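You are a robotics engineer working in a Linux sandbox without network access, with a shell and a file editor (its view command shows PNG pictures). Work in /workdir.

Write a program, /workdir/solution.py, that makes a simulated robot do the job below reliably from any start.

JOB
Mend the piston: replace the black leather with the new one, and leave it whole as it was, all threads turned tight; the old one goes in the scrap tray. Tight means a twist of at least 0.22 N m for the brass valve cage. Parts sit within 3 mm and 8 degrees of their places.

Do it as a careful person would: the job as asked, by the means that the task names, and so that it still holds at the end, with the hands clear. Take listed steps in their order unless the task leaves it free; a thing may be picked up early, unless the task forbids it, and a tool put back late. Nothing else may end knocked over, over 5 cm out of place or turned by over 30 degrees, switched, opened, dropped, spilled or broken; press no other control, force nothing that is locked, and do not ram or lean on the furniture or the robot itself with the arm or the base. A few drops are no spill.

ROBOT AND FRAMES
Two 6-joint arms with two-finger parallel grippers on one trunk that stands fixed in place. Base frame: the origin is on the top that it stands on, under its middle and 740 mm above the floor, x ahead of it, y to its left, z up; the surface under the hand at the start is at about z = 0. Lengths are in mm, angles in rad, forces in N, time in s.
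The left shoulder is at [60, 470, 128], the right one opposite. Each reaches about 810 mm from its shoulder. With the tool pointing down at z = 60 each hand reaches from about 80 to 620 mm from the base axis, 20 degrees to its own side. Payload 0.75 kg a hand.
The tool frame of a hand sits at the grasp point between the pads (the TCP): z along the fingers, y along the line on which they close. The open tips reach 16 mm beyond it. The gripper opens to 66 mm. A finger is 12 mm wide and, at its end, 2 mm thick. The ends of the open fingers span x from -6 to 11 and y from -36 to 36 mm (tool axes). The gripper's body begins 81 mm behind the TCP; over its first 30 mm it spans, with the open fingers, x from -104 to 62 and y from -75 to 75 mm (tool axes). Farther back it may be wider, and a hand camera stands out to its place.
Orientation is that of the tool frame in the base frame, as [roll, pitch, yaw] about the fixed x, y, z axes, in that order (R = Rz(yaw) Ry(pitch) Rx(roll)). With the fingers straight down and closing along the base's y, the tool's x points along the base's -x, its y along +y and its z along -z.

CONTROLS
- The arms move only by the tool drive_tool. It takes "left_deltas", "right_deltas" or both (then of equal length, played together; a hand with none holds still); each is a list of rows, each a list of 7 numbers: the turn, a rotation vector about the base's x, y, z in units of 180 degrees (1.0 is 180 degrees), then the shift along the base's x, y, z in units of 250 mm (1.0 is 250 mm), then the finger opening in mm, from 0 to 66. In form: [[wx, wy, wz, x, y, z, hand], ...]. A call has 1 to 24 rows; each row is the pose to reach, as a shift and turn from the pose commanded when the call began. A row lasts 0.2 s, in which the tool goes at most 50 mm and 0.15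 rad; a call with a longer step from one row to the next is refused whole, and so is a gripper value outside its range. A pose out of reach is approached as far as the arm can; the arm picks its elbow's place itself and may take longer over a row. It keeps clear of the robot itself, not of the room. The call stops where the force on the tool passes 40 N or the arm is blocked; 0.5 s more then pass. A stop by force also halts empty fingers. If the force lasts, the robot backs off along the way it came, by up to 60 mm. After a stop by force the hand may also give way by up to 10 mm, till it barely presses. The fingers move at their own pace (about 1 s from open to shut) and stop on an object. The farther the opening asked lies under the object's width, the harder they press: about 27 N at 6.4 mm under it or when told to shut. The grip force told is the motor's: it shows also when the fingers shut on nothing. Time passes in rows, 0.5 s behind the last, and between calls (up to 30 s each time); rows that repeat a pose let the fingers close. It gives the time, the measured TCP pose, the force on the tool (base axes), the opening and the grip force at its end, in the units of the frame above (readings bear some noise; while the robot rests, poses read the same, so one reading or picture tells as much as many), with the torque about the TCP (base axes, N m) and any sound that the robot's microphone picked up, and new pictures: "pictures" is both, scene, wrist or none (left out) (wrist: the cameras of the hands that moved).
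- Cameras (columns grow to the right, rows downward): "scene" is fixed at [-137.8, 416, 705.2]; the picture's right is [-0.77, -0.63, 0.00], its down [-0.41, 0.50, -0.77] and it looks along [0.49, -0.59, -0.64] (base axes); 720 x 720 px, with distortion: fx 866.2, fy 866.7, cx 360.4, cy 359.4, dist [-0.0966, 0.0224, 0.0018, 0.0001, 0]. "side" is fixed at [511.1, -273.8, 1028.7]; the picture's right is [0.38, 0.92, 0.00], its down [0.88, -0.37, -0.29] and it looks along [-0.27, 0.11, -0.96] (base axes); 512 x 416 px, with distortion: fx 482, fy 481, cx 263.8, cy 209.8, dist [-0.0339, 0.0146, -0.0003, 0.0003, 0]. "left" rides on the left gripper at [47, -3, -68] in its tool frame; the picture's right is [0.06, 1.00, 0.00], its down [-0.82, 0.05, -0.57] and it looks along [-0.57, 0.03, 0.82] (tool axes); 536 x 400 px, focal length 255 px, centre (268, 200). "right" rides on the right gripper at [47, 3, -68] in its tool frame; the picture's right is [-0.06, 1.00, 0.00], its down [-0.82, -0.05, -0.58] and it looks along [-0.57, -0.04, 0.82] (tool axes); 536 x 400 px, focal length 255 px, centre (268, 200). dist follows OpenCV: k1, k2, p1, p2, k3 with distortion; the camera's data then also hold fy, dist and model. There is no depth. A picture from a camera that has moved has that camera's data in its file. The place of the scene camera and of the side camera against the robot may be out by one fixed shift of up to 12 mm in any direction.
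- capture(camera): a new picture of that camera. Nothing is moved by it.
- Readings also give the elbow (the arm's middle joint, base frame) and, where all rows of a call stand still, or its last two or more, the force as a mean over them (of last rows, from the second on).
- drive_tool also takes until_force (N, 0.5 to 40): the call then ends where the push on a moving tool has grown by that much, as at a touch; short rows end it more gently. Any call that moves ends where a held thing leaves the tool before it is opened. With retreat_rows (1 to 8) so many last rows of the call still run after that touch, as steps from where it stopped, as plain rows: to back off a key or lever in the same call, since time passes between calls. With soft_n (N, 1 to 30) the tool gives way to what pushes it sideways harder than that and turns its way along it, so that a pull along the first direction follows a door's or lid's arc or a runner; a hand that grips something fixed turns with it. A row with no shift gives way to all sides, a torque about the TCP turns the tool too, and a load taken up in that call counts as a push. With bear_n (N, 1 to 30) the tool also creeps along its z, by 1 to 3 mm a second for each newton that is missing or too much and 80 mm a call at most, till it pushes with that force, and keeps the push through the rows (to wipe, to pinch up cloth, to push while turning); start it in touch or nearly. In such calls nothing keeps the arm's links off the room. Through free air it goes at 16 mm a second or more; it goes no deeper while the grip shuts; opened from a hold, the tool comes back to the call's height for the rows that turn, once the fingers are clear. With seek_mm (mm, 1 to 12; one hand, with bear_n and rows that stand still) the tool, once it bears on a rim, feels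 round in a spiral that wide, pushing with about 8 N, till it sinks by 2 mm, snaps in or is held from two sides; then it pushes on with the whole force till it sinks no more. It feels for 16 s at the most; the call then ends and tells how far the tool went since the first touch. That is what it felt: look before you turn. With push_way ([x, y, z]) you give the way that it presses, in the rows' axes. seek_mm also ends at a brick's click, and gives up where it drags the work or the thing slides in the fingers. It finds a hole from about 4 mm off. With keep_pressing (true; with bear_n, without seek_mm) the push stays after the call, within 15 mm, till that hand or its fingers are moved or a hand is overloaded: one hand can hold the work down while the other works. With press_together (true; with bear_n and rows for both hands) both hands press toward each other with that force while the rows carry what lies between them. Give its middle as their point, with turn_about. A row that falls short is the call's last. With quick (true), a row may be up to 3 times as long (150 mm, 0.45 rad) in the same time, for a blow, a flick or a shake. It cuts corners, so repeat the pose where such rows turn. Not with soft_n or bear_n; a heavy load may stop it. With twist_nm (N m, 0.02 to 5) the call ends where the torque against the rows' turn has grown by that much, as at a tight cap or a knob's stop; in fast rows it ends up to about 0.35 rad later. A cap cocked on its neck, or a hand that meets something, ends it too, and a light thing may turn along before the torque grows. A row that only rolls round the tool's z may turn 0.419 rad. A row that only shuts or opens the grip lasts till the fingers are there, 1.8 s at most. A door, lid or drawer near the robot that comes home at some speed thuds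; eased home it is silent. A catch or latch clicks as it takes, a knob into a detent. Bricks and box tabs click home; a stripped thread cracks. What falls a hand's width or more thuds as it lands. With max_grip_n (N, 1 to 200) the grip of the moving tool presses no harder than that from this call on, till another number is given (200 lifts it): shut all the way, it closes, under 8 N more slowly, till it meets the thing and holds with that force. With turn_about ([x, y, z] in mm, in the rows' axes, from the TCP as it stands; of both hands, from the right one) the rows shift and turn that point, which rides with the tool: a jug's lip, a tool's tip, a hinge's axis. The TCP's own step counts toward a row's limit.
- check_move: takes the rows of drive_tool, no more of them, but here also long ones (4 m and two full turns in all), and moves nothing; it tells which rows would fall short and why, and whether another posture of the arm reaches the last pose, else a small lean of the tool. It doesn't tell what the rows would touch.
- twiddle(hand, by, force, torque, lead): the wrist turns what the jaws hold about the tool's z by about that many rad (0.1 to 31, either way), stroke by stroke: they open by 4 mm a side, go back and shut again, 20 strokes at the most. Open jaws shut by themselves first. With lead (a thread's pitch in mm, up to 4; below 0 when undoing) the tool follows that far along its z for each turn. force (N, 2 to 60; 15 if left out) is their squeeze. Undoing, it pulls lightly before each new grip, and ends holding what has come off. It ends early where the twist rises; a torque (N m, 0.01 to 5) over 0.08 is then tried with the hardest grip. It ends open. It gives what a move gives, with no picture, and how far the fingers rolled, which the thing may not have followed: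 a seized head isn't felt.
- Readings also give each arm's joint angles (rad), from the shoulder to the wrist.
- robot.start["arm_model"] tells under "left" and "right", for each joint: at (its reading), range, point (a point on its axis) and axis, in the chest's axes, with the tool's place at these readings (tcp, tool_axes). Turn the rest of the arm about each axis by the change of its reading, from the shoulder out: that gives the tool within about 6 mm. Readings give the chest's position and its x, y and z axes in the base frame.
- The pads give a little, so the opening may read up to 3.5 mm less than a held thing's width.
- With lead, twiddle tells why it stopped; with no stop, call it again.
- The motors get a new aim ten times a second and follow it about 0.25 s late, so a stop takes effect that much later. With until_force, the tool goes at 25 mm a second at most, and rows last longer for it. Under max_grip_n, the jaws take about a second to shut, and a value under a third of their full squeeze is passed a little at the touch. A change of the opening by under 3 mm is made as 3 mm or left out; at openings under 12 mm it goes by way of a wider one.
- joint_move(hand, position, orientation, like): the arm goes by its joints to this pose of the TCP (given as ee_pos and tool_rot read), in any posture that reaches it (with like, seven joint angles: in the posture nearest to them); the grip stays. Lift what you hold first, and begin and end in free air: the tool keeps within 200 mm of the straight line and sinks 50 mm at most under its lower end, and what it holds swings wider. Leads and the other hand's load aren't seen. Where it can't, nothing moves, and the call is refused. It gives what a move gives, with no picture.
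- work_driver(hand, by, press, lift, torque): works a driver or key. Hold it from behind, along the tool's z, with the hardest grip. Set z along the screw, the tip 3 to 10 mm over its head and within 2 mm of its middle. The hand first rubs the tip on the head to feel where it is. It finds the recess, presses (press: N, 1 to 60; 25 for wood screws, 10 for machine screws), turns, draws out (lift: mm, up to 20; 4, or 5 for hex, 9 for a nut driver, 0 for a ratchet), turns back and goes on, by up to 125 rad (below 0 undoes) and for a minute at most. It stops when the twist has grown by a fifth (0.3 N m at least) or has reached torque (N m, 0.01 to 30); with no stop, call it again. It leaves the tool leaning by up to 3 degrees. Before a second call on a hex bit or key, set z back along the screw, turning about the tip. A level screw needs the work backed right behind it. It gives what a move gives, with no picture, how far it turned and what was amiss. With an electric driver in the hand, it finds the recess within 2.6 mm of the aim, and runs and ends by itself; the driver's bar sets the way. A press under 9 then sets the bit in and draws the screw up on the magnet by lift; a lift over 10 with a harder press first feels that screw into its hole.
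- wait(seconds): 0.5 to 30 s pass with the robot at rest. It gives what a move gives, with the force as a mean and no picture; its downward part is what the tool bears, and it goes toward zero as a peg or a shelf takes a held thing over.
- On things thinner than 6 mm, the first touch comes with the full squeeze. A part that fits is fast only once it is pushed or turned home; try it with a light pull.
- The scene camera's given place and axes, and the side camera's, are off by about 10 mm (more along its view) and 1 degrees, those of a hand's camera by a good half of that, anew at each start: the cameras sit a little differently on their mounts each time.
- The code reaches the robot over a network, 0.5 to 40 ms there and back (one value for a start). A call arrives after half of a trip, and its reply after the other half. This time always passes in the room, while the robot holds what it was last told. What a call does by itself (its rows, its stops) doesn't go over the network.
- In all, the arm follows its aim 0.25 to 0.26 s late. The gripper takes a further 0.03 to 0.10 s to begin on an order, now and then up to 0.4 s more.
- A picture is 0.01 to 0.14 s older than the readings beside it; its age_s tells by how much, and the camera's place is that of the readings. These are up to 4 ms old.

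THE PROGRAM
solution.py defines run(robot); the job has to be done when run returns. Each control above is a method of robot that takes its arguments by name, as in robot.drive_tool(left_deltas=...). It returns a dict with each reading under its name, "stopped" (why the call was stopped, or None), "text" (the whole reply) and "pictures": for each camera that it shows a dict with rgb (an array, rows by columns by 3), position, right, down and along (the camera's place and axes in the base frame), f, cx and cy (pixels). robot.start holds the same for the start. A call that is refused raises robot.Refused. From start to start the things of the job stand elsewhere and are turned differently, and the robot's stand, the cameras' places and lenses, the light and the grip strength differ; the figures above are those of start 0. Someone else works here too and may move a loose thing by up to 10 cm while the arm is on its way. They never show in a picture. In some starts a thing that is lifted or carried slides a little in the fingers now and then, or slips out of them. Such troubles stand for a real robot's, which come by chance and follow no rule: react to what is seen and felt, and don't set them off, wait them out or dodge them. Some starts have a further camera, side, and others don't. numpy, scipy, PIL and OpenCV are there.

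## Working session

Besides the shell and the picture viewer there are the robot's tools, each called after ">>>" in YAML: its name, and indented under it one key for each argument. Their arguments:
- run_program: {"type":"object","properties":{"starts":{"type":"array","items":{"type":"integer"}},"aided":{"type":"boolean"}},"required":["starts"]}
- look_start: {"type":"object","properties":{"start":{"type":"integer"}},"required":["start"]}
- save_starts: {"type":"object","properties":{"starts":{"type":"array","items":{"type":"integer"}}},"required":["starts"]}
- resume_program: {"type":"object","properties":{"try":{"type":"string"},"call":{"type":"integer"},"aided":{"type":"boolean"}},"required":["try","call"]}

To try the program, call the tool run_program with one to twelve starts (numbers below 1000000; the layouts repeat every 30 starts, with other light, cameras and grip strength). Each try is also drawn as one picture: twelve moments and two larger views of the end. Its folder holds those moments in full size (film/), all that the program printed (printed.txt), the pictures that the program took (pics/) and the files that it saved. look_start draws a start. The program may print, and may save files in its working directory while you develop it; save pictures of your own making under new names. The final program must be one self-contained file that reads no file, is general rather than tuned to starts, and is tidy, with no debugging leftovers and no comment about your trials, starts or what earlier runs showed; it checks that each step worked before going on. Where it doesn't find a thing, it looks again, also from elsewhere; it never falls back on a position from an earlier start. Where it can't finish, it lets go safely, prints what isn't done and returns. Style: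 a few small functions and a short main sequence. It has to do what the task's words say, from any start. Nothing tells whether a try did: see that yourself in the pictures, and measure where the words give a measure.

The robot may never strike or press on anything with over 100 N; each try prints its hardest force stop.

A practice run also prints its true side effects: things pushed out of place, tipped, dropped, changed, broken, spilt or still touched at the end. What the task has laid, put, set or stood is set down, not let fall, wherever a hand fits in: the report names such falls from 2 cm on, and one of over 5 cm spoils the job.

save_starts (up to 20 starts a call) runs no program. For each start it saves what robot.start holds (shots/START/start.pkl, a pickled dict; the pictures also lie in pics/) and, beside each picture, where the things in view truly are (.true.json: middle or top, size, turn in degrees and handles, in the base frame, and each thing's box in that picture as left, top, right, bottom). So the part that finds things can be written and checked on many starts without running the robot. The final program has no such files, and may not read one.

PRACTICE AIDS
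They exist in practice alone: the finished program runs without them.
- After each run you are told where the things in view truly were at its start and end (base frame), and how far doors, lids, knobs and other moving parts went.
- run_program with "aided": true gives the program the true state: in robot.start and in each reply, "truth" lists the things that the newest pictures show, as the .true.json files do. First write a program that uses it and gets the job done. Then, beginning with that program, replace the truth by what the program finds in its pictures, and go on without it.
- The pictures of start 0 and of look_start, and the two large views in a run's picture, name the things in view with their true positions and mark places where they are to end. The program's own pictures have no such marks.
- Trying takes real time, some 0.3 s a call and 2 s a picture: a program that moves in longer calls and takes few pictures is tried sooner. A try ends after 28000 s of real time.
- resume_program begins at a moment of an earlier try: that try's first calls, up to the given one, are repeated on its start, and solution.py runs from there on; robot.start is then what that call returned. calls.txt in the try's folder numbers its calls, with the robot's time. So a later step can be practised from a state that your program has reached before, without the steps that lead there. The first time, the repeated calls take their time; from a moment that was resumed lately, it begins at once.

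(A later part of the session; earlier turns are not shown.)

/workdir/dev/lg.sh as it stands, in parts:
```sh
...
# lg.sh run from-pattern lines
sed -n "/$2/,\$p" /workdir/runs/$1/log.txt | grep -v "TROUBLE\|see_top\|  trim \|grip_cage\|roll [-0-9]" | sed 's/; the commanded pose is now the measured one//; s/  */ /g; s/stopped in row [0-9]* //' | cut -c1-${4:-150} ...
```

```bash
cd /workdir && sed -n 200,660p src/d_job.py; cat src/e_run.py
```

```text
            arm.travel(self.vantage(height), self.safe(self.worn), 5)
            view = self.look_past(arm)
            pose, match = self.spot_tray(view, flat(self.tray), 110, .55)
            in_place = match > SURE and size(gap(self.tray, pose)[:2]) < 25
            if arm.held is None:
                self.tray = pose if match > SURE else self.find_tray()
            if in_place:
                return view
        raise Trouble("the scrap tray is not seen in its place")

    def see_top(self, view):
        """Pose of the cage or, where that is off, of the poppet, and its match; the body may lean in its block."""
        capped, results = self.cage in self.stack, []
        shape, seat = (CAGE, self.cage.seat + 4) if capped else (POPPET, POPPET_SEAT)
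        for lean in (0, .19):
            poses = [self.piston @ up(SOCKET) @ frame(turn=turn) @ up(seat - SOCKET)
                     for turn in grid(span(lean, .06), span(lean, .06), span(.53 * capped, .26))]
            results.append(search(view, [(shape, HERE)], poses, grid(span(6, 1.2), span(6, 1.2), span(6, 1.5)), (3, 3, .02, .1)))
            if best(results)[1] > SURE:
                break
        return best(results)

    def see_on_stem(self, view, part, low, high):
        """Pose of a part that hangs on the stem between these heights, and how well it matches."""
        near = level(self.piston) @ spin(heading_of(self.right.pose)) @ up((low + high) / 2)
        shifts = grid(span(4, 1), span(4, 1), span((high - low) / 2, 1)) @ near[:3, :3].T
        poses = [near @ spin(turn) for turn in span(.53 * (part is self.cage), .13)]
        return search(view, [(part.shape, HERE)], poses, shifts, (3, 3, .01, .1), self.bodies(part)[2:], count=4)

    def see_held(self, arm, part):
        """Takes the held part's pose in the tool frame anew: it may have swung, and a leather may be pressed oval."""
        view, results = arm.look(), []
        for swings in (span(.11, .1), span(.45, .1)) if part.fits(arm.width) else ():
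            poses = [arm.pose @ up(10) @ tip(swing) @ up(-10) @ arm.held for swing in swings]
            results += [search(view, [(part.shape, np.diag([1 + .6 * oval, 1 - oval, 1, 1]))], poses,
                               grid(span(5, 1), span(5, 1), span(7, 1)), (3, 4, .06, 1e-4))
                        for oval in ((0,) if part.shape in (RING, CAGE) else (0, .025, .05))]
            if best(results)[1] > GOOD + .1:
                break
        if best(results)[1] < GOOD:
            raise Trouble(f"the {part.name} is not seen in the hand")
        arm.held = inv(arm.pose) @ best(results)[0]

    def is_in_tray(self, part):
        """Looks whether the part lies in the tray, and notes it."""
        view = self.see_tray()
        shifts = grid(span(44, 1.5), span(30, 1.5), span(6, 3)) @ self.tray[:3, :3].T
        pose, match = search(view, [(part.shape, HERE)], [self.tray @ up(4)], shifts, (5, 6, .1, .1))
        if match > GOOD:
            part.pose = pose
        return match > GOOD

    # ---- planning

    def grasp_for(self, arm, part):
        """Tool pose that takes a loose part, and the part's pose in the hand."""
        tilt, bearing = tilt_of(part.pose), arm.bearing(part.pose[:3, 3])
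        if abs(tilt - np.pi / 2) < 1:
            across = np.cross([0, 0, 1], part.pose[:3, 2])
            across /= size(across)
            pose = part.pose @ spin(np.arctan2(-across @ part.pose[:3, 0], across @ part.pose[:3, 1]))
            stances = [(cost, pose, tilt - lean) for cost, lean in ((0, .7), (25, 0))]
            if part is self.cage:
                stances = [(30 * lean + 5 * side, pose @ spin(np.pi * (side < 0)), side * (tilt - lean))
                           for lean in (0, .3, .6) for side in (-1, 1)]
        else:
            turns = span(2.8, .175)
            if part is self.cage:
                turns = nearest_flat(part.pose, bearing) - bearing + span(2.2, np.pi / 3)
            flip = tip(np.pi * (tilt > 2))
            stances = [(4 * abs(turn) + 40 * (slant == .4), level(part.pose @ flip) @ spin(bearing + turn) @ flip, slant)
                       for turn in turns for slant in ((0, .4) if tilt < 2 else (np.pi - .7,))]
        return self.roomiest(arm, part, [(cost, pose @ inv(part.in_hand(slant)), part.in_hand(slant))
                                         for cost, pose, slant in stances])

    def free_spot(self, arm, part, held):
        """A clear place on the table for a part held so, and the hand's heading there."""
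        places = grid(np.arange(80, 440, 15), np.arange(-470, 300, 15))
        places = places[abs(size(places - arm.shoulder, axis=1) - 395) < 155]
        costs = .03 * size(places - self.piston[:2, 3], axis=1)
        for user in (arm, self.left) if part is self.worn else (arm,):
            costs += .004 * np.maximum(0, size(places - user.shoulder, axis=1) - 460) ** 2
        if part is not self.worn and self.worn in self.stack:
            costs += .3 * np.maximum(0, 620 - size(places - self.left.shoulder, axis=1))
        for height, wanted in ((20, 95), (100, 125)):
            costs += np.maximum(0, wanted - self.obstacles(part).query(np.c_[places, np.full(len(places), height)])[0])
        options = [(costs[index] + 4 * abs(turn), floor(places[index]), arm.bearing(places[index]) + turn)
                   for index in np.argsort(costs)[:60] for turn in span(1.8, .35)]
        return self.roomiest(arm, part, [(cost, hand_for(ground, heading, held), ground, heading)
                                         for cost, ground, heading in options])[1:]


# ---------------------------------------------------------------- the steps of the job

TIGHT = .48  # N m over the free running twist: 0.22 and a margin for the joints' friction


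class Job(Bench):
    def straighten(self, top):
        """Takes the top of a body that is cocked in its block, and stands it upright."""
        arm, capped = self.right, self.cage in self.stack
        heading, reach = (nearest_flat(top, self.heading()), self.cage.grip) if capped else (self.heading(), 4)
        grasp = hand_for(top, heading, DOWN, reach)
        arm.settle(grasp @ up(-25), 2.5)
        arm.lower(grasp, 9)
        arm.grip(0, 12)
        arm.settle(hand_for(self.piston, heading, DOWN, size(grasp[:3, 3] - self.piston[:3, 3]) - 2), 2.5)
        arm.release()
        arm.move(up(30) @ arm.pose, 10)

    def see_piston(self, heading, height, reach=3, known=True):
        """Looks down on the piston with the empty hand, takes its pose anew, and sees that it stands straight."""
        shifts = grid(span(reach, 1 + reach // 20), span(reach, 1 + reach // 20), span(reach * .6 + 1.5, 1.5 + reach // 10))
        for _ in range(3):
            self.right.travel(level(self.piston) @ spin(heading) @ up(height) @ DOWN, self.safe())
            view, parts = self.right.look(), self.model(self.cage)
            hidden = [(CAGE, self.piston @ up(self.cage.seat))] if self.cage in self.stack else []
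            pose, match = search(view, parts, [self.piston], shifts, (2, 2, .01 + reach / 800, .02), hidden, count=3)
            if match < GOOD - .12:
                break
            self.piston = pose
            top, shown = self.see_top(view)
            peak = apply(inv(pose) @ top, (0, 0, 70 if hidden else 10))
            if shown > GOOD and known and size(peak[:2]) > (12 if hidden else 7):
                self.straighten(top)
                continue
            if min(match, shown) < GOOD:
                break
            if hidden:
                pose = pose @ frame(turn=np.cross([0, 0, 1], peak / size(peak)))
                parts.append((CAGE, up(size(peak) - 70) @ spin(heading_of(inv(pose) @ top))))
            self.piston = self.right.trim(fit([view], parts, pose, (2, 2, .015, .02))[0])
            return view.seen_from(self.right.pose @ self.right.mount)
        raise Trouble("the piston does not look as it should")

    def find_piston(self):
        """Looks round till the piston shows, and checks it from close by."""
        for place in [(.9, 270), (.5, 250), (1.25, 340), (.75, 350), (.1, 250), (1.5, 250), (.75, 220), (.4, 340)]:
            pose, match = self.spot_piston(self.overview(self.right, *place))
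            if match > GOOD + .05:
                with suppress(Trouble):
                    self.piston = flat(pose)
                    self.see_piston(self.heading(), 250, 24, known=False)
                    return self.see_piston(self.heading(), 195, 5, known=False)
        raise Trouble("the piston was not found")

    def survey(self):
        """Finds the tray, the piston, the leaflet and the new leather."""
        for arm in (self.left, self.right):
            if not arm.calibrate(arm.robot.start["pictures"][arm.side]):
                self.overview(arm, arm.bearing(arm.pose[:3, 3]), 250)
                arm.calibrate(arm.reply["pictures"][arm.side])
        self.tray = self.find_tray()
        self.rest(self.left)
        self.find_piston()
        results = []
        for place in [(1., 260), (.6, 250), (.2, 250)]:
            view = self.overview(self.right, *place)
            self.note_leaflet(view)
            results.append(self.spot(self.right, view, self.new, floor((230, -200)), 330, False))
        self.new.pose, match = best(results)
        if match < SURE - .1:
            self.find(self.right, self.new, self.piston[:3, 3])

    def heading(self, turn=-.6):
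        """The right hand's heading at the piston."""
        return self.right.bearing(self.piston[:3, 3]) + turn

    def rest(self, arm):
        arm.travel(frame((260, 400 if arm is self.left else -330, 300)) @ DOWN, 290, within=15)

    def close_on(self, arm, part, held):
        if not part.fits(arm.grip(0, part.squeeze)):
            raise Trouble(f"the {part.name} was not gripped")
        arm.held, part.pose = held, None

    # ---- on the table

    def pick_up(self, arm, part):
        """Takes a loose part, after a last look from just above it."""
        for _ in range(5):
            grasp, held = self.grasp_for(arm, part)
            arm.travel(grasp @ frame((max(0, held[0, 3] - 35), 0, -45)), self.safe())
            view, last = arm.look(), part.pose
            pose, match = self.spot(arm, view, part, floor(part.place()), 45)
            if match < GOOD - .1:
                self.find(arm, part, part.place())
                continue
            part.pose = pose
            if size(pose[:2, 3] - last[:2, 3]) < 10 and size(pose[:3, 2] - last[:3, 2]) < .2:
                grasp, held = self.grasp_for(arm, part)
                arm.settle(grasp @ up(-32), 2.5)
                arm.lower(grasp, 9)
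                self.close_on(arm, part, held)
                return arm.move(up(30) @ arm.pose, 10)
        raise Trouble(f"the {part.name} could not be picked up")

    def fetch(self, arm, part):
        """Gets a loose part into the hand from above; a toppled one is first set upright."""
        for _ in range(5):
            if arm.held is None:
                self.pick_up(arm, part)
            if arm.slant() < (.6 if part is self.worn else .3):
                return
            if part is self.cage and arm.slant() > .7:
                self.stand_up(arm, part)
            else:
                self.park(arm, part)
        raise Trouble(f"the {part.name} could not be set upright")

    def stand_up(self, arm, part):
        """Lifts the toppled cage's head in a light grip, so that it swings upright, and stands it there."""
        ground, heading = floor(arm.pose[:3, 3]), heading_of(arm.pose)
        arm.grip(0, 9)
        arm.held = part.in_hand()
        arm.move(arm.eased(hand_for(ground, heading, arm.held, 14)), 5)
        self.set_down(arm, part, ground, heading)

    def set_down(self, arm, part, ground, heading, stance=HERE):
        """Lowers the held part till the ground bears it, lets go and draws the hand back."""
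        above = arm.eased(hand_for(ground, heading, arm.held @ inv(stance), 14))
        if arm.lower(above, 6):
            arm.lower(up(-24) @ above, 2.5)
        if arm.pose[2, 3] > above[2, 3] - 5:
            raise Trouble(f"the {part.name} met something on its way down")
        part.pose = arm.pose @ arm.held
        arm.release()
        arm.move(arm.pose @ up(-45), 15)

    def park(self, arm, part):
        """Sets the held part down on a free spot, as nearly upright as the hand can lean."""
        if arm.slant() > .3:
            arm.move(arm.eased(up(max(0, 130 - arm.pose[2, 3])) @ arm.pose), 8)
            self.see_held(arm, part)
        stance = part.resting(max(0 if arm.slant() < 1.2 else np.pi / 2, arm.slant() - .73))
        ground, heading = self.free_spot(arm, part, arm.held @ inv(stance))
        arm.travel(hand_for(ground, heading, arm.held @ inv(stance), 25), self.safe(part))
        self.see_held(arm, part)
        self.set_down(arm, part, ground, heading, stance)
        pose, match = self.spot(arm, arm.look(), part, floor(part.place()), 45)
        if match < GOOD:
            raise Trouble(f"the {part.name} is not where it was set down")
        part.pose = pose

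    # ---- on the stem

    def draw_off(self, part, height):
        """Lifts the held part straight up from that height till it is clear of the stem."""
        grasp = self.right.pose
        for lift in np.linspace(0, STEM_TOP + 8 - height, int(2 + (STEM_TOP - height) / 12))[1:]:
            self.right.creep(up(lift) @ grasp, 6)

    def take_off(self, part):
        arm = self.right
        self.see_piston(self.heading(), 150)
        grasp = hand_for(self.piston, self.heading(), part.in_hand(), part.seat)
        arm.settle(grasp @ up(-36), 2.5)
        arm.lower(grasp, 13)
        self.close_on(arm, part, part.in_hand())
        self.stack.remove(part)
        self.draw_off(part, part.seat)

    def thread_on(self, part, heading):
        """Lowers the held part over the stem till it rests; where it catches, aims a little aside."""
        arm, seat = self.right, part.seat + 8 * (part is self.cage)
        arm.travel(hand_for(self.piston, heading, arm.held, STEM_TOP + 10), self.safe(part))
        for aside in [(0, 0), (0, 0), (2, 0), (-2, 0), (0, 2), (0, -2)]:
            self.see_held(arm, part)
            if arm.slant() > .3:
                raise Trouble(f"the {part.name} hangs askew")
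            axis = self.piston @ frame((*aside, 0))
            arm.settle(hand_for(axis, heading, arm.held, STEM_TOP + 6), 2.5)
            lowest = seat - 2 + max(0, part.grip - arm.held[2, 3])
            for height, step in [(115, 6), (99, 2.7), (lowest + 6, 6), (lowest, 2)]:
                if not arm.lower(hand_for(axis, heading, arm.held, height), step):
                    break
            height = self.height_of(arm.pose @ arm.held)
            if height < seat + 12:
                self.stack.append(part)
                arm.release(min(OPEN, arm.width + (6 if part is self.ring else 20)))
                arm.creep(up(14) @ arm.pose, 7)
                return arm.release()
            self.draw_off(part, height)
        raise Trouble(f"the {part.name} does not go onto the stem")

    def grip_cage(self, height, wound):
        """Takes the cage by two flats, with the wrist wound back for a stroke; gives the cage's height."""
        arm, heading = self.right, self.heading(wound)
        arm.settle(hand_for(self.piston, heading, self.cage.in_hand(), height + 8), 3)
        pose, match = self.see_on_stem(arm.look(), self.cage, height - 9, height + 5)
        if match < GOOD:
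            raise Trouble("the valve cage is not seen on the piston")
        arm.settle(frame(apply(pose, (0, 0, self.cage.grip))) @ spin(nearest_flat(pose, heading)) @ DOWN)
        self.close_on(arm, self.cage, self.cage.in_hand())
        return self.height_of(pose)

    def stroke(self, angle):
        """Turns the held cage on its thread; False where it binds."""
        try:
            self.right.roll(angle, twist_nm=.3)
        except Trouble:
            if not self.cage.fits(self.right.width):
                raise
            return False
        return True

    def unscrew(self):
        """Turns the cage by half turns till it rises no more, and lifts it off."""
        self.see_piston(self.heading(-np.pi / 2), 195)
        heights = [self.grip_cage(self.cage.seat + 5, -np.pi / 2)]
        while len(heights) < 3 or heights[-1] - heights[-3] > 1 or heights[-1] < self.cage.seat + 5:
            if len(heights) > 15:
                raise Trouble("the valve cage does not come loose")
            if heights[-1] < self.cage.seat + 2:
                self.right.roll(np.pi)
            else:
                self.stroke(np.pi)
            self.right.release(52)
            heights.append(self.grip_cage(heights[-1] + 1, -np.pi / 2))
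        self.stack.remove(self.cage)
        self.draw_off(self.cage, heights[-1])

    def tighten(self, free):
        """Turns on in small steps for half a turn; True once the cage stalls under the full twist."""
        arm, turned, twists, width = self.right, 0., [0., 0.], self.right.width
        while turned < np.pi or (twists[-1] > .2 and turned < np.pi + .3):
            step, before = .02 if twists[-1] > .17 or turned < .1 else .05, arm.pose
            arm.roll(-step)
            turned += step
            twists.append(arm.torque[2] - free)
            stalls = -gap(before, arm.pose)[5] < .6 * step or arm.width > width + .4 or twists[-1] > 1.4 * TIGHT
            if stalls and twists[-1] > TIGHT and twists[-2] > TIGHT / 2:
                arm.roll(.03)
                return True
        return False

    def screw_on(self):
        """Runs the cage down by half turns, and the last of the way by feel."""
        self.see_piston(self.heading(np.pi / 2), 195)
        arm, height, twists, runs = self.right, self.cage.seat + 8, [], True
        for _ in range(16):
            height = self.grip_cage(height - 1, np.pi / 2)
            if runs and height > self.cage.seat + 2:
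                runs = self.stroke(-np.pi)
                twists += [arm.torque[2]] * runs
            elif self.tighten(np.clip(np.median(twists or [.1]), 0, .15)):
                return arm.release()
            arm.release(52)
        raise Trouble("the valve cage does not get tight")

    # ---- whole steps, which go on from wherever the part is

    def lift_off(self, part):
        if part is self.cage:
            self.unscrew()
        else:
            self.take_off(part)

    def remove(self, part):
        if part in self.stack:
            self.lift_off(part)
        if self.right.held is not None:
            self.park(self.right, part)

    def mount(self, part):
        if part not in self.stack:
            self.fetch(self.right, part)
            self.thread_on(part, self.heading())
        if part is self.cage:
            self.screw_on()
        view = self.see_piston(self.heading(), 195 if part is self.cage else 150)
        pose, match = self.see_on_stem(view, part, part.seat - 4, part.seat + 9)
        if match < GOOD:
            raise Trouble(f"the {part.name} is not seen on the piston")
        if self.height_of(pose) > part.seat + {CAGE: 2.5, RING: 7}.get(part.shape, 4):
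            self.lift_off(part)
            raise Trouble(f"the {part.name} did not reach its seat")

    def hand_on(self, part):
        """Sets the part down anew where both arms reach it."""
        self.fetch(self.right, part)
        self.park(self.right, part)

    def scrap(self, part):
        arm = self.left
        if arm.held is not None:
            self.park(arm, part)
        if size(part.place()[:2] - arm.shoulder) > 560 > size(part.place()[:2] - self.right.shoulder):
            self.rest(arm)
            self.insist(self.hand_on, self.right, part)
        self.rest(self.right)
        if not self.is_in_tray(part):
            self.tray = arm.trim(self.tray)
            self.find(arm, part, part.place())
            self.fetch(arm, part)
            self.see_tray()
            ground = floor(self.tray[:3, 3]) @ up(4)
            arm.travel(hand_for(ground, self.tray_heading(), arm.held, 45), 120, 3)
            self.see_held(arm, part)
            self.set_down(arm, part, ground, self.tray_heading())
            if not self.is_in_tray(part):
                raise Trouble(f"the {part.name} is not seen in the tray")
        self.rest(arm)

    # ---- when a step has failed

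    def is_on_stem(self, part):
        """Looks whether the part sits on the piston, and notes it."""
        self.stack = [other for other in self.stack if other is not part] + [part]
        with suppress(Trouble):
            pose, match = self.see_on_stem(self.see_piston(self.heading(), 195), part, part.seat - 3, part.seat + 9)
            if match > GOOD + .08 and abs(self.height_of(pose) - part.seat - 3) < 8:
                return True
        self.stack.remove(part)
        self.see_piston(self.heading(), 195)
        return False

    def back_off(self, arm, part):
        arm.move(arm.eased(arm.pose @ up(-np.clip(self.safe(part) - arm.pose[2, 3], 0, 110))), 8)

    def recover(self, arm, part):
        """Backs away and finds out where the part is."""
        last = arm.pose[:3, 3] if part.pose is None else part.place()
        if arm.held is None or part in self.stack or not part.fits(arm.grip(0, part.squeeze)):
            arm.release()
        self.back_off(arm, part)
        if arm.held is None:
            part.pose = None
            near = part in self.stack or size(last[:2] - self.piston[:2, 3]) < 80
            if not (self.is_in_tray(part) if arm is self.left else near and self.is_on_stem(part)):
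                self.find(arm, part, last)

    def insist(self, step, arm, part):
        for attempt in range(7):
            try:
                if attempt:
                    self.recover(arm, part)
                return step(part)
            except Trouble as trouble:
                print(f"Setback: {trouble}.")
        raise Trouble(f"every try with the {part.name} failed")

    def let_go(self, arm, part):
        """Sets down what the hand still holds, on a free spot or else straight below, and draws it back."""
        with suppress(Trouble):
            if arm.held is not None and part not in self.stack:
                self.park(arm, part)
        with suppress(Trouble):
            if arm.held is not None:
                arm.move(arm.pose)
                arm.lower(up(15 - arm.pose[2, 3]) @ arm.pose, 3)
        with suppress(Trouble):
            arm.release()
            self.back_off(arm, part)


def run(robot):
    job = Job(robot)
    steps = [(job.remove, job.right, part) for part in (job.cage, job.upper, job.ring, job.worn)]
    steps += [(job.mount, job.right, part) for part in (job.new, job.ring, job.upper, job.cage)]
    steps += [(job.scrap, job.left, job.worn)]
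    try:
        job.survey()
        while steps:
            job.insist(*steps[0])
            steps.pop(0)
        print("The piston is mended and tight, and the black leather is in the scrap tray.")
    except Exception as trouble:
        print(f"Stopped: {trouble}. Not done:", ", ".join(f"{step.__name__} the {part.name}" for step, _, part in steps))
        for arm in (job.left, job.right):
            job.let_go(arm, steps[0][2])
```

```bash
cd /workdir && cat dev/x1.py; cat dev/dbg.py; for s in 3 8 9; do echo == $s; cat runs/037_start$s/printed.txt | cut -c1-200; done
```

```text
_run=run
START=int(os.getcwd().split('start')[-1])
def truth(a,name): return [(t['centre'],t['tilt']) for t in a.reply.get('truth') or [] if t['name']==name and 'centre' in t]
def drops(robot):
    """practice: parts are let fall while they are carried"""
    rng=np.random.default_rng(START); travel=Arm.travel; left={}
    def w_t(s,goal,height,*a,**k):
        f=sys._getframe(1); part=f.f_locals.get('part')
        if s.held is not None and part is not None and f.f_code.co_name in ('thread_on','park','scrap') and left.setdefault(part.name,2 if part.shape is CAGE else 1) and rng.random()<(.9 if part.shape is CAGE else .55):
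            left[part.name]-=1
            if s.pose[2,3]<height-5: s.move(s.eased(up(height-s.pose[2,3])@s.pose))
            u=rng.uniform(.55,1) if f.f_code.co_name=='park' else rng.uniform(0,.45)
            g=gap(s.pose,goal)*u; g[2]=0; mid=s.eased(moved(s.pose,g)); s.move(mid)
            s.opening=66; d=np.r_[rng.normal(0,2,2),0,rng.normal(0,.03,3)]
            s.drive([moved(s.aim,d*i) for i in range(1,5)]); s.opening=0
            print('DROPPED',part.name,CALLS[0],_ps(s.pose)); raise Trouble('dropped')
        return travel(s,goal,height,*a,**k)
    Arm.travel=w_t; _run(robot)
def run(robot):
    import traceback
    try: MODES.get(START,_run)(robot)
    except Exception: print(traceback.format_exc())
    finally: dump(); _print(open('log.txt').read()[-100:])
MODES={s:drops for s in (3,5,6,8,9,10,13,19,22)}

# ---- debug
import pickle, time, sys, os
np.set_printoptions(precision=2, suppress=True, linewidth=220)
DBG=dict(n=0,moves=[],views=[],snaps={})
os.makedirs('dbg',exist_ok=True)
_LOG=open('log.txt','w')
_print=print
def print(*a,**k): _print(*a,file=_LOG,flush=True)
def _who(d=2,n=3):
    out=[];f=sys._getframe(d)
    while f and len(out)<n:
        if not f.f_code.co_name.startswith(('<','w_','best','insist')): out.append(f.f_code.co_name)
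        f=f.f_back
    return '<'.join(out)
def _ps(T): return 'None' if T is None else '%s tilt%s%s yaw %.0f'%(T[:3,3].round(1),np.degrees(T[:2,2]*np.sign(T[2,2])).round(1),' UP%.2f'%T[2,2] if abs(T[2,2])<.9 else ' inv' if T[2,2]<0 else '',np.degrees(np.arctan2(-T[0,1],T[1,1])))
def _draw(view,parts,pose,others,tag):
    DBG['n']+=1
    im=cv2.resize(np.clip(view.image,0,255).astype(np.uint8),None,fx=2,fy=2,interpolation=cv2.INTER_CUBIC)
    if pose is not None:
        for u in view.pixels(apply(pose,visible(view,parts,pose,others)[:,:3])): cv2.circle(im,tuple(np.round(((np.clip(u,-999,999)+.5)*2-.5)*16).astype(int)),16,(0,255,255),-1,cv2.LINE_AA,4)
    cv2.putText(im,'%d %s'%(DBG['n'],tag),(5,790),0,.9,(255,255,0),2); cv2.imwrite('dbg/%03d.jpg'%DBG['n'],im[...,::-1],[1,85])
FITS=[]
_fit=fit
def w_fit(views,parts,guess,spread,others=(),**k):
    pose,m=_fit(views,parts,guess,spread,others,**k); FITS.append((pose,m,views[0],parts,others)); return pose,m
fit=w_fit
def _seeing(cls,name):
    f=getattr(cls,name)
    def w_(s,*a,**k):
        del FITS[:]; t=time.process_time(); r=None
        try: r=f(s,*a,**k); return r
        finally:
            if FITS:
                mine=[x for x in FITS if isinstance(r,tuple) and x[0] is r[0]] or FITS
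                pose,m,view,parts,others=max(mine,key=lambda x:x[1]); _draw(view,parts,pose,others,'%s<%s %.2f'%(name,_who(),m))
                extra=''
                if name=='see_held': extra='held %s oval %.3f'%(_ps(a[0].held),1-parts[0][1][1,1])
                if name=='see_top': extra='off %s'%(inv(s.piston)@pose@up(70 if s.cage in s.stack else 10))[:3,3].round(1)
                if name=='see_on_stem': extra='h=%.1f'%(inv(s.piston)@pose)[2,3]
                if name=='spot': extra='stances '+str([round(max([x[1] for x in FITS if lo<x[0][2,2]<hi] or [0]),2) for lo,hi in ((.7,2),(-2,-.7),(-.7,.7))])
                print('  [%d/v%d]'%(DBG['n'],getattr(view,'no',-1)),name+'<'+_who(2,2),'m=%.2f'%m,_ps(pose),extra,'%.1fs'%(time.process_time()-t))
            else: print('  ',name,'nothing')
    setattr(cls,name,w_)
for _n in 'spot_piston spot_tray spot see_on_stem see_held is_in_tray see_top'.split(): _seeing(Bench,_n)
_trim=Arm.trim
def w_trim(s,u):
    r=_trim(s,u); print('  trim',_who(2,2),'m=%.2f'%FITS[-1][1],_ps(u),'->',r[:3,3].round(1),'skew',np.degrees(s.skew).round(1)); return r
Arm.trim=w_trim
_seeing(Arm,'calibrate')
_move=Arm.move
def w_move(s,goal,*a,**k):
    p0=s.pose
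    try: return _move(s,goal,*a,**k)
    finally: DBG['moves'].append(dict(who=_who(),t=s.reply['time_s'],side=s.side,start=p0,goal=goal,pose=s.pose,F=s.force,T=s.torque,sag=s.sag.copy(),way=s.way.copy(),w=s.width,stop=s.reply['stopped'],truth=s.reply.get('truth')))
Arm.move=w_move
_look=Arm.look
def w_look(s):
    v=_look(s); v.no=len(DBG['views']); DBG['views'].append(dict(who=_who(),n=DBG['n']+1,call=CALLS[0],rgb=s.reply['pictures'][s.side]['rgb'],f=v.focus,camera=v.camera,free=v.free>0,pose=s.pose,width=s.width,side=s.side,truth=s.reply.get('truth'))); return v
Arm.look=w_look
CALLS=[0]
_drive=Arm.drive
def w_drive(s,*a,**k):
    CALLS[0]+=1
    try: return _drive(s,*a,**k)
    finally:
        t=s.reply['text']
        if 'sound' in t or 'thud' in t or 'crack' in t: print('  SOUND',[l for l in t.split('\n') if 'sound' in l or 'thud' in l or 'crack' in l],_who(2,4))
        if 'out of reach' in t: print('  SHORT call',CALLS[0],[l for l in t.split('\n') if 'out of reach' in l],_who(2,4),_ps(s.pose),s.joints)
        if s.reply['stopped']: print('  STOPPED call',CALLS[0],s.reply['stopped'],_who(2,4),_ps(s.pose),s.force,s.width)
Arm.drive=w_drive
def _wrap(name):
    f=getattr(Job,name)
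    def w_(s,*a,**k):
        if name in LOUD: snap(s); print('%s %s call %d t=%.0f'%(name,' '.join(x.name for x in a if isinstance(x,Part)),CALLS[0],max(s.right.reply['time_s'],s.left.reply['time_s'])))
        try: r=f(s,*a,**k)
        except Trouble as e:
            if not getattr(e,'told',0): print('  TROUBLE in',name,e); e.told=1
            raise
        if name=='close_on' and a[1].shape is not CAGE: print('  -> width',a[0].width)
        if name=='roomiest': print('  -> roomiest',_ps(r[0]),'crowding %.0f'%s.crowding(a[1],[r[0]])[0])
        if name=='set_down': print('  -> set down',_ps(a[1].pose),'over ground %.1f'%(inv(a[2])@a[1].pose)[2,3])
        return r
    w_.__name__=name; setattr(Job,name,w_)
LOUD='survey remove mount scrap recover screw_on'.split(); TELL='close_on roomiest set_down draw_off'.split(); LOUD+=['straighten','stand_up']
for _n in LOUD+TELL:
    if hasattr(Job,_n): _wrap(_n)
def dump():
    for v in DBG['views']: v['rgb']=cv2.imencode('.png',v['rgb'])[1]; v['free']=np.packbits(v['free'])
    pickle.dump(DBG,open('dbg.pkl','wb'))
_roll=Arm.roll
TW=[]
def w_roll(s,*a,**k):
    p=s.pose; _roll(s,*a,**k); g=gap(p,s.pose)
    if abs(a[0])>1: print('  roll %.2f got %.2f drift'%(a[0],g[5]),g[:3],'T',s.torque[2],'w',s.width)
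    else:
        TW.append(s.torque[2])
        if a[0]>0: print('  twists',len(TW),TW[-12:]); del TW[:]
Arm.roll=w_roll
_lower=Arm.lower
def w_lower(s,*a,**k):
    r=_lower(s,*a,**k)
    if not r: print('  contact',_who(2,2),'z=%.1f'%s.pose[2,3],'goal z=%.1f'%a[0][2,3])
    return r
Arm.lower=w_lower
import copy,types
def snap(job):
    plain=lambda o:{k:copy.deepcopy(v) for k,v in o.__dict__.items() if isinstance(v,(np.ndarray,float,int,type(None),str,bool))}
    DBG['snaps'][CALLS[0]]=dict(job=plain(job),right=plain(job.right),left=plain(job.left),parts=[plain(p) for p in job.parts],stack=[job.parts.index(p) for p in job.stack],table={a.side:v for a,v in job.table.items()})
def restore(robot,folder,call):
    job=Job(types.SimpleNamespace(start=pickle.load(open('/workdir/shots/0/start.pkl','rb'))))
    s=pickle.load(open(f'/workdir/runs/{folder}/dbg.pkl','rb'))['snaps'][call]
    job.__dict__.update(s['job']); job.stack=[job.parts[i] for i in s['stack']]; job.robot=robot; CALLS[0]=call
    job.table={getattr(job,k):v for k,v in s['table'].items()}
    for p,d in zip(job.parts,s['parts']): p.__dict__.update({k:v for k,v in d.items() if k in ('pose','seat')})
    for a in (job.right,job.left):
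        a.__dict__.update(s[a.side]); a.robot=robot
        if robot: a.read(robot.start)
    return job
== 3
er leather failed. Not done: mount the upper leather, mount the valve cage, scrap the black leather

== 8
pped: every try with the valve cage failed. Not done: mount the valve cage, scrap the black leather

== 9
f<let_go<run [  -5.5 -114.1  172.1] tilt[0.1 0.7] inv yaw 101 [ 1.77  0.01  1.75 -0.04  1.36  0.02]
```

```bash
cd /workdir && echo == 9; grep -v "see_top\|  trim \|grip_cage\|roll [-0-9]" runs/037_start9/log.txt | sed -n '/DROPPED/,$p' | sed 's/; the commanded pose is now the measured one//; s/  */ /g; s/stopped in row [0-9]* //' | cut -c1-190 | grep -v TROUBLE | head -70
```

```text
== 9
DROPPED valve cage 104 [ 176.4 -153.8 249.5] tilt[-3.4 -9.1] inv yaw 33
Setback: dropped.
recover valve cage call 104 t=229
 [21/v18] spot<find<recover m=0.71 [207.6 -78.2 15.8] tilt[-41.4 -39.6] UP-0.00 yaw 44 stances [0.41, 0, 0.71] 4.4s
remove valve cage call 110 t=237
remove upper leather call 110 t=237
 -> width 53.7
 -> roomiest [ 110.4 -198. 21. ] tilt[-0. -0.] inv yaw 80 crowding 0
 [23/v20] see_held<park<remove m=0.81 [ 110. -199.3 24. ] tilt[0.3 0. ] yaw 79 held [ 0.9 0.1 19.9] tilt[0. 0.1] inv yaw 0 oval 0.000 0.4s
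 contact set_down<park z=17.8 goal z=9.9
 -> set down [ 110.3 -199.5 -2.2] tilt[-0.1 -0.5] yaw 79 over ground -2.2
 [24/v21] spot<park<remove m=0.84 [ 110.9 -200. 0.4] tilt[ 0.7 -0. ] yaw 0 stances [0.84, 0.55, 0] 0.3s
remove spacer ring call 146 t=285
 -> width 43.2
 -> roomiest [ 291.4 -363.6 34. ] tilt[-0. -0.] inv yaw 45 crowding 0
 SOUND ['heard: thud'] park<remove<run<drops
DROPPED spacer ring 169 [ 272.8 -304. 194.2] tilt[17. -0.2] inv yaw 42
Setback: dropped.
recover spacer ring call 169 t=316
 [26/v23] spot<find<recover m=0.72 [ 273.2 -306.5 -7. ] tilt[-0.5 1.1] yaw 0 stances [0.72, 0, 0] 0.2s
remove spacer ring call 175 t=326
remove black leather call 175 t=326
 -> width 53.7
 -> roomiest [169.7 42. 21. ] tilt[-0. -0.] inv yaw 98 crowding 7
 [28/v25] see_held<park<remove m=0.66 [170.5 41.3 25. ] tilt[ 0.4 -0. ] yaw 98 held [ 1. 0.1 18.7] tilt[0.2 0.4] inv yaw -0 oval 0.000 0.4s
 contact set_down<park z=17.0 goal z=8.7
 -> set down [170.1 41.2 -1.7] tilt[ 0.2 -0.3] yaw 98 over ground -1.7
 [29/v26] spot<park<remove m=0.79 [170.7 40.8 -0.8] tilt[-0.2 0.3] yaw 0 stances [0.79, 0, 0] 0.1s
mount new leather call 212 t=373
 -> roomiest [ 218.7 -263.8 17.8] tilt[ 1.1 -0.5] inv yaw -17 crowding 34
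 [30/v27] spot<pick_up<fetch m=0.80 [ 212.1 -259.4 0. ] tilt[0.7 0.1] yaw 0 stances [0.8, 0.52, 0] 0.2s
 -> roomiest [ 214.2 -260.3 21. ] tilt[0.7 0.1] inv yaw -26 crowding 32
 -> width 52.2
 SOUND ['heard: thud'] thread_on<mount<run<drops
DROPPED new leather 227 [ 239. -216.6 172.8] tilt[1.9 3.3] inv yaw -23
Setback: dropped.
recover new leather call 227 t=398
 [32/v28] see_on_stem<is_on_stem<recover m=0.43 [ 295.8 -165. 30.4] tilt[ 0.1 -0.2] yaw 18 h=31.8 0.1s
 [34/v30] spot<find<recover m=0.74 [ -4.4 -113.2 -5. ] tilt[ 0.3 -0.1] yaw -0 stances [0.74, 0.69, 0] 0.3s
mount new leather call 237 t=416
 -> roomiest [ -5. -111.4 16.1] tilt[ 0.3 -0.1] inv yaw 110 crowding 44
 SHORT call 238 ["right hand out of reach, approached as far as the arm can: row 12 (row 12: the arm would meet the robot's body; short by 5.0 mm and 0.017 rad)"] move<travel<pick_up<fetch [
Setback: a move fell short.
recover new leather call 238 t=420
 [35/v31] spot<find<recover m=0.69 [ -8.4 -110.6 -11.2] tilt[0.3 0.1] yaw 0 stances [0.69, 0.59, 0] 0.9s
mount new leather call 243 t=426
 -> roomiest [ -8.7 -108.6 9.8] tilt[0.3 0.1] inv yaw 101 crowding 46
 SHORT call 244 ["right hand out of reach, approached as far as the arm can: row 11 (row 11: the arm would meet the robot's body; short by 4.0 mm and 0.0 rad)"] move<travel<pick_up<fetch [ -
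Setback: a move fell short.
recover new leather call 244 t=430
 SHORT call 246 ["right hand out of reach, approached as far as the arm can: row 1 (row 1: the arm would meet the robot's body; short by 6.0 mm and 0.017 rad)"] move<back_off<recover<run [ -
Setback: a move fell short.
recover new leather call 246 t=431
 SHORT call 248 ["right hand out of reach, approached as far as the arm can: row 1 (row 1: the arm would meet the robot's body; short by 6.0 mm and 0.017 rad)"] move<back_off<recover<run [ -
Setback: a move fell short.
recover new leather call 248 t=432
 [36/v32] spot<find<recover m=0.66 [ -8.3 -110.8 -9.7] tilt[ 0.4 -0.1] yaw 0 stances [0.66, 0.57, 0] 0.6s
mount new leather call 253 t=439
 -> roomiest [ -8.5 -108.8 11.3] tilt[ 0.4 -0.1] inv yaw 101 crowding 46
 SHORT call 254 ["right hand out of reach, approached as far as the arm can: row 11 (row 11: the arm would meet the robot's body; short by 4.0 mm and 0.0 rad)"] move<travel<pick_up<fetch [ -
Setback: a move fell short.
recover new leather call 254 t=442
 SHORT call 256 ["right hand out of reach, approached as far as the arm can: row 1 (row 1: the arm would meet the robot's body; short by 7.0 mm and 0.017 rad)"] move<back_off<recover<run [ -
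Setback: a move fell short.
Stopped: every try with the new leather failed. Not done: mount the new leather, mount the spacer ring, mount the upper leather, mount the valve cage, scrap the black leather
 SHORT call 260 ["right hand out of reach, approached as far as the arm can: row 1 (row 1: the arm would meet the robot's body; short by 4.0 mm and 0.0 rad)"] move<back_off<let_go<run [ -5.5
```

```bash
cd /workdir && echo == 3; grep -v "see_top\|  trim \|grip_cage\|roll [-0-9]" runs/037_start3/log.txt | sed -n '/DROPPED/,$p' | sed 's/; the commanded pose is now the measured one//; s/  */ /g; s/stopped in row [0-9]* //' | cut -c1-150 | grep -v "TROUBLE\|contact set_down\|-> set down\|see_held<park" | head -75
```

```text
== 3
DROPPED valve cage 127 [ 264. -249. 247.6] tilt[-1.3 2.3] inv yaw 3
Setback: dropped.
recover valve cage call 127 t=279
 [22/v19] spot<find<recover m=0.67 [ 199.7 -267.9 19. ] tilt[ 51. -26.1] UP-0.03 yaw 153 stances [0.57, 0, 0.67] 5.0s
 [23/v20] spot<find<recover m=0.72 [ 196. -269.4 17.8] tilt[ 51. -26.1] UP-0.02 yaw 153 stances [0.57, 0, 0.72] 7.0s
remove valve cage call 135 t=295
remove upper leather call 135 t=295
 -> width 55.4
 -> roomiest [ 275.7 -348.1 21. ] tilt[-0. -0.] inv yaw 69 crowding 0
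 SOUND ['heard: thud'] park<remove<run<drops
DROPPED upper leather 155 [ 292.3 -314.5 181.4] tilt[-0.9 1.7] inv yaw 61
Setback: dropped.
recover upper leather call 155 t=331
 [25/v22] spot<find<recover m=0.74 [ 139.8 -352.8 -6.5] tilt[ 1.8 -1.1] yaw 0 stances [0.74, 0.83, 0] 0.4s
remove upper leather call 161 t=342
remove spacer ring call 161 t=342
 -> width 44.5
 -> roomiest [ 275.7 -348.1 34. ] tilt[-0. -0.] inv yaw 69 crowding 0
Setback: the spacer ring met something on its way down.
recover spacer ring call 188 t=382
remove spacer ring call 190 t=386
 -> roomiest [ 275.7 -348.8 31.7] tilt[ 0.5 -0.6] inv yaw 69 crowding 0
Setback: the spacer ring met something on its way down.
recover spacer ring call 197 t=394
remove spacer ring call 199 t=398
 -> roomiest [ 275.9 -348. 27.5] tilt[0.3 0.2] inv yaw 69 crowding 0
 SOUND ['heard: thud'] park<remove<run<drops
DROPPED spacer ring 202 [ 280.8 -351.1 187.3] tilt[10. 0.1] inv yaw 72
Setback: dropped.
recover spacer ring call 202 t=402
 [29/v26] spot<find<recover m=0.78 [ 279.2 -367.5 15.7] tilt[ 0.5 -57.3] UP0.01 yaw -89 stances [0.56, 0, 0.78] 3.1s
remove spacer ring call 208 t=413
remove black leather call 208 t=413
 -> width 55.4
 -> roomiest [154. 71.7 21. ] tilt[-0. -0.] inv yaw 120 crowding 4
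 SOUND ['heard: thud'] park<remove<run<drops
 SHORT call 230 ['right hand out of reach, approached as far as the arm can: row 3 (row 3: the arm is stretched; short by 4.0 mm and 0.035 rad)'] park
Setback: a move fell short.
recover black leather call 230 t=449
 [31/v28] spot<find<recover m=0.83 [194.1 68.1 -13.6] tilt[ 0.2 -0.4] yaw -0 stances [0.83, 0, 0] 0.2s
remove black leather call 236 t=463
mount new leather call 236 t=463
 -> roomiest [ 188.2 -237.6 15.2] tilt[0.9 0.4] inv yaw 61 crowding 53
 spot nothing
 [32/v30] spot<find<pick_up m=0.70 [ 270.6 -329. 0.5] tilt[0.6 0.3] yaw 0 stances [0.7, 0.65, 0] 0.4s
 -> roomiest [ 270.7 -326.9 21.5] tilt[0.6 0.3] inv yaw 94 crowding 15
 [33/v31] spot<pick_up<fetch m=0.76 [ 275.3 -326.4 -0.2] tilt[ 0.2 -0.8] yaw -0 stances [0.76, 0.57, 0] 0.2s
 -> roomiest [ 275.6 -324.7 20.9] tilt[ 0.2 -0.8] inv yaw 84 crowding 16
 -> width 53.0
 SOUND ['heard: thud'] thread_on<mount<run<drops
DROPPED new leather 257 [ 273.6 -303.7 173.1] tilt[ 0.8 -4.6] inv yaw 86
Setback: dropped.
recover new leather call 257 t=498
 [34/v32] spot<find<recover m=0.69 [ 302. -316.6 -4.6] tilt[ 0.3 -0.7] yaw -0 stances [0.69, 0.58, 0] 0.4s
mount new leather call 263 t=511
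 -> roomiest [ 302.4 -314.9 16.5] tilt[ 0.3 -0.7] inv yaw 82 crowding 21
 [35/v33] spot<pick_up<fetch m=0.78 [ 300.6 -315.3 -0. ] tilt[ 0.2 -0.7] yaw -0 stances [0.78, 0.57, 0] 0.2s
 -> roomiest [ 300.9 -313.5 21. ] tilt[ 0.2 -0.7] inv yaw 83 crowding 15
 -> width 52.9
 [36/v34] see_held<thread_on<mount m=0.74 [238.9 -65.3 134.7] tilt[0.1 2. ] yaw 32 held [ 2.1 -0. 22. ] tilt[ 1. -1.] inv yaw -0 oval 0.025 0.5s
 [38/v35] see_on_stem<mount<run m=0.71 [237.2 -65.2 37.1] tilt[0.1 0.4] yaw 32 h=37.5 0.1s
mount spacer ring call 310 t=570
 -> roomiest [ 279.5 -389.9 20. ] tilt[ 0.3 -36.9] UP-0.76 yaw -89 crowding 0
 [39/v36] spot<pick_up<fetch m=0.79 [ 285.2 -403.4 19.8] tilt[ -2.4 -57.2] UP-0.01 yaw 88 stances [0.27, 0, 0.79] 3.0s
 -> roomiest [ 285.9 -385.5 27.6] tilt[0. 0.] inv yaw 88 crowding 0
 [40/v37] spot<pick_up<fetch m=0.84 [ 278.6 -392.4 21. ] tilt[ 1.8 57.2] UP0.03 yaw 88 stances [0.29, 0, 0.84] 0.3s
 -> roomiest [ 279.2 -374.4 29.5] tilt[0. 0.] inv yaw 88 crowding 0
 [41/v38] spot<pick_up<fetch m=0.83 [ 277.2 -392.8 21.2] tilt[ 1.7 57.2] UP0.03 yaw 88 stances [0.28, 0, 0.83] 0.3s
 -> roomiest [ 277.7 -374.8 29.6] tilt[0. 0.] inv yaw 88 crowding 0
 -> width 44.0
 -> roomiest [ 276.2 -348.1 29.4] tilt[0.5 1.3] inv yaw 69 crowding 0
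 [44/v41] spot<park<fetch m=0.72 [ 270.3 -365.2 19.9] tilt[20.6 53.4] UP0.02 yaw 69 stances [0.24, 0, 0.72] 7.4s
 -> roomiest [ 276.8 -348.4 28.1] tilt[0. 0.] inv yaw 69 crowding 0
 [45/v42] spot<pick_up<fetch m=0.72 [ 270.4 -365.1 20.1] tilt[20.5 53.5] UP0.02 yaw 69 stances [0.28, 0, 0.72] 6.4s
 -> roomiest [ 276.8 -348.3 28.3] tilt[0. 0.] inv yaw 69 crowding 0
```

```bash
cd /workdir && echo == 8; grep -v "see_top\|  trim \|grip_cage\|roll [-0-9]" runs/037_start8/log.txt | sed -n '/DROPPED/,$p' | sed 's/; the commanded pose is now the measured one//; s/  */ /g; s/stopped in row [0-9]* //' | cut -c1-170 | grep -v "TROUBLE\|contact set_down\|-> set down\|see_held<park" > /tmp/l8; head -4 /tmp/l8; echo ...; sed -n '/mount valve cage/,$p' /tmp/l8 | head -50
```

```text
== 8
DROPPED valve cage 117 [ 276.5 -309.4 250.3] tilt[-0.7 14.5] inv yaw 30
Setback: dropped.
recover valve cage call 117 t=272
 SOUND ['heard: thud'] grip<release<recover<run
...
mount valve cage call 440 t=732
 -> roomiest [ 345.5 -117.2 45.3] tilt[-0. 0.] inv yaw -87 crowding 59
 STOPPED call 446 (right hand): the force on the tool passed its limit at 41 N (the readings are from after the stop) move<settle<travel<pick_up [ 351.4 -117.8 98.6] tilt
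Setback: (right hand): the force on the tool passed its limit at 41 N (the readings are from after the stop).
recover valve cage call 446 t=744
 [57/v50] see_on_stem<is_on_stem<recover m=0.51 [ 278.7 -122.2 71.3] tilt[ 0.2 -0.7] yaw 52 h=71.3 0.3s
 [59/v52] spot<find<recover m=0.49 [ 267.1 -156.1 33.6] tilt[-56.9 6.5] UP-0.03 yaw -7 stances [0.22, 0, 0.49] 2.0s
 [60/v53] spot<find<recover m=0.66 [ 427.6 -151.2 46.7] tilt[51.3 -1.2] UP-0.45 yaw 179 stances [0.2, 0, 0.66] 3.7s
 [61/v54] spot<find<recover m=0.35 [ 689.7 -230.2 28.7] tilt[-5. 57.] UP0.05 yaw 95 stances [0.23, 0, 0.55] 4.5s
 [62/v55] spot<find<recover m=0.59 [ 327.6 -117.6 24.5] tilt[56.6 -3.3] UP-0.14 yaw 176 stances [0, 0, 0.59] 1.2s
 [63/v56] spot<find<recover m=0.51 [671.2 -22.8 24.5] tilt[-14.5 -55.3] UP-0.07 yaw 74 stances [0.33, 0, 0.51] 21.3s
 [64/v57] spot<find<recover m=0.57 [-198.7 193.2 23.6] tilt[ 36.3 -44.3] UP-0.02 yaw 129 stances [0.31, 0, 0.57] 14.5s
 [65/v58] spot<find<recover m=0.50 [ 261.4 -164.4 36.1] tilt[-57. 2.6] UP-0.09 yaw -2 stances [0.39, 0, 0.5] 6.9s
Setback: the valve cage was not found.
recover valve cage call 471 t=849
 [66/v59] spot<find<recover m=0.49 [ 398.2 -516.7 24.5] tilt[-34.2 -45. ] UP0.17 yaw -125 stances [0.41, 0, 0.54] 3.6s
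 spot nothing
 [67/v61] spot<find<recover m=0.51 [ 438.7 -543.8 54.7] tilt[ 52.3 -16.6] UP-0.29 yaw 161 stances [0.37, 0, 0.51] 7.1s
 [68/v62] spot<find<recover m=0.38 [ 708. -215. 14.7] tilt[-1.8 57.2] UP0.06 yaw 92 stances [0.26, 0, 0.48] 6.5s
 [69/v63] spot<find<recover m=0.26 [ 559.8 -901.8 36.8] tilt[ 13.9 -54.5] UP-0.19 yaw 103 stances [0.25, 0, 0.58] 10.3s
 [70/v64] spot<find<recover m=0.52 [280.6 -86. 11.7] tilt[ 47.5 -31.9] UP0.04 yaw -34 stances [0.41, 0, 0.52] 3.0s
 [71/v65] spot<find<recover m=0.52 [ 105.1 -885.4 44.5] tilt[ -2.6 -52. ] UP-0.42 yaw 93 stances [0.27, 0, 0.52] 24.8s
mount valve cage call 487 t=917
 -> roomiest [ 108.6 -814.9 18.7] tilt[-0. -0.] inv yaw -93 crowding 0
 STOPPED call 488 (right hand): the force on the tool passed its limit at 58 N (the readings are from after the stop) move<travel<pick_up<fetch [ 160.7 -749.8 231. ] tilt
Setback: (right hand): the force on the tool passed its limit at 58 N (the readings are from after the stop).
recover valve cage call 488 t=944
 [72/v66] spot<find<recover m=0.46 [ 191.1 -903.6 43.5] tilt[ -3.3 -55.2] UP-0.26 yaw 86 stances [0.33, 0, 0.46] 47.7s
 [73/v67] spot<find<recover m=0.41 [ 405.9 -628.8 21.5] tilt[-17.2 54.2] UP0.13 yaw 107 stances [0.37, 0, 0.54] 35.9s
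 [74/v68] spot<find<recover m=0.53 [-191.2 -681.3 30.9] tilt[-54.5 2.4] UP-0.30 yaw -2 stances [0.36, 0, 0.53] 48.5s
 STOPPED call 498 (right hand): the force on the tool passed its limit at 45 N (the readings are from after the stop) move<settle<travel<overview [ 160.1 -732.5 337.1] ti
Setback: (right hand): the force on the tool passed its limit at 45 N (the readings are from after the stop).
recover valve cage call 498 t=1050
 [75/v69] spot<find<recover m=0.51 [ 363.5 -636.5 22.6] tilt[ 5. 56.6] UP0.12 yaw 82 stances [0.34, 0, 0.51] 39.1s
 [76/v70] spot<find<recover m=0.79 [ 449.8 -545.1 45.2] tilt[ 50.7 -16.2] UP-0.37 yaw 162 stances [0.29, 0, 0.79] 14.3s
mount valve cage call 504 t=1086
 -> roomiest [ 381. -523. 23.1] tilt[ 0. -0.] inv yaw -18 crowding 64
 spot nothing
 [77/v72] spot<find<pick_up m=0.48 [ 523.3 -803.7 32.4] tilt[-47.5 32. ] UP-0.01 yaw -34 stances [0.35, 0, 0.48] 4.7s
 [78/v73] spot<find<pick_up m=0.58 [ 377.2 -608. 23.4] tilt[-18. -54.2] UP-0.07 yaw 71 stances [0.4, 0, 0.61] 3.2s
 [79/v74] spot<find<pick_up m=0.53 [ 438.2 -486.2 24.1] tilt[ 3.4 57.2] UP-0.03 yaw -93 stances [0.46, 0, 0.54] 17.9s
 [80/v75] spot<find<pick_up m=0.59 [ 423.2 -114.5 28.9] tilt[57. -2.7] UP-0.08 yaw 177 stances [0.44, 0, 0.59] 3.6s
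 [81/v76] spot<find<pick_up m=0.36 [ 743. -846.1 31.3] tilt[ 50.3 -26.4] UP-0.13 yaw 152 stances [0.31, 0, 0.48] 24.0s
 -> roomiest [ 401.7 -534.2 25.6] tilt[-0. 0.] inv yaw -108 crowding 66
 spot nothing
 [82/v78] spot<find<pick_up m=0.56 [ 369. -525.4 0.3] tilt[ 53.4 -11. ] UP0.31 yaw -10 stances [0.4, 0, 0.56] 5.5s
 [83/v79] spot<find<pick_up m=0.55 [ 374.1 -639.4 12.5] tilt[39.5 41.5] UP0.02 yaw 46 stances [0.43, 0, 0.55] 3.0s
 [84/v80] spot<find<pick_up m=0.45 [ 425. -567.7 -7.9] tilt[-0.8 -2. ] yaw 25 stances [0.45, 0, 0.53] 19.5s
 [85/v81] spot<find<pick_up m=0.39 [342.9 -82.3 23.3] tilt[ 5.8 56.9] UP-0.06 yaw -96 stances [0.39, 0, 0.59] 3.0s
 [86/v82] spot<find<pick_up m=0.54 [ 640. -840.8 21.5] tilt[-16.8 -54.7] UP-0.05 yaw 73 stances [0.3, 0, 0.54] 29.2s
```

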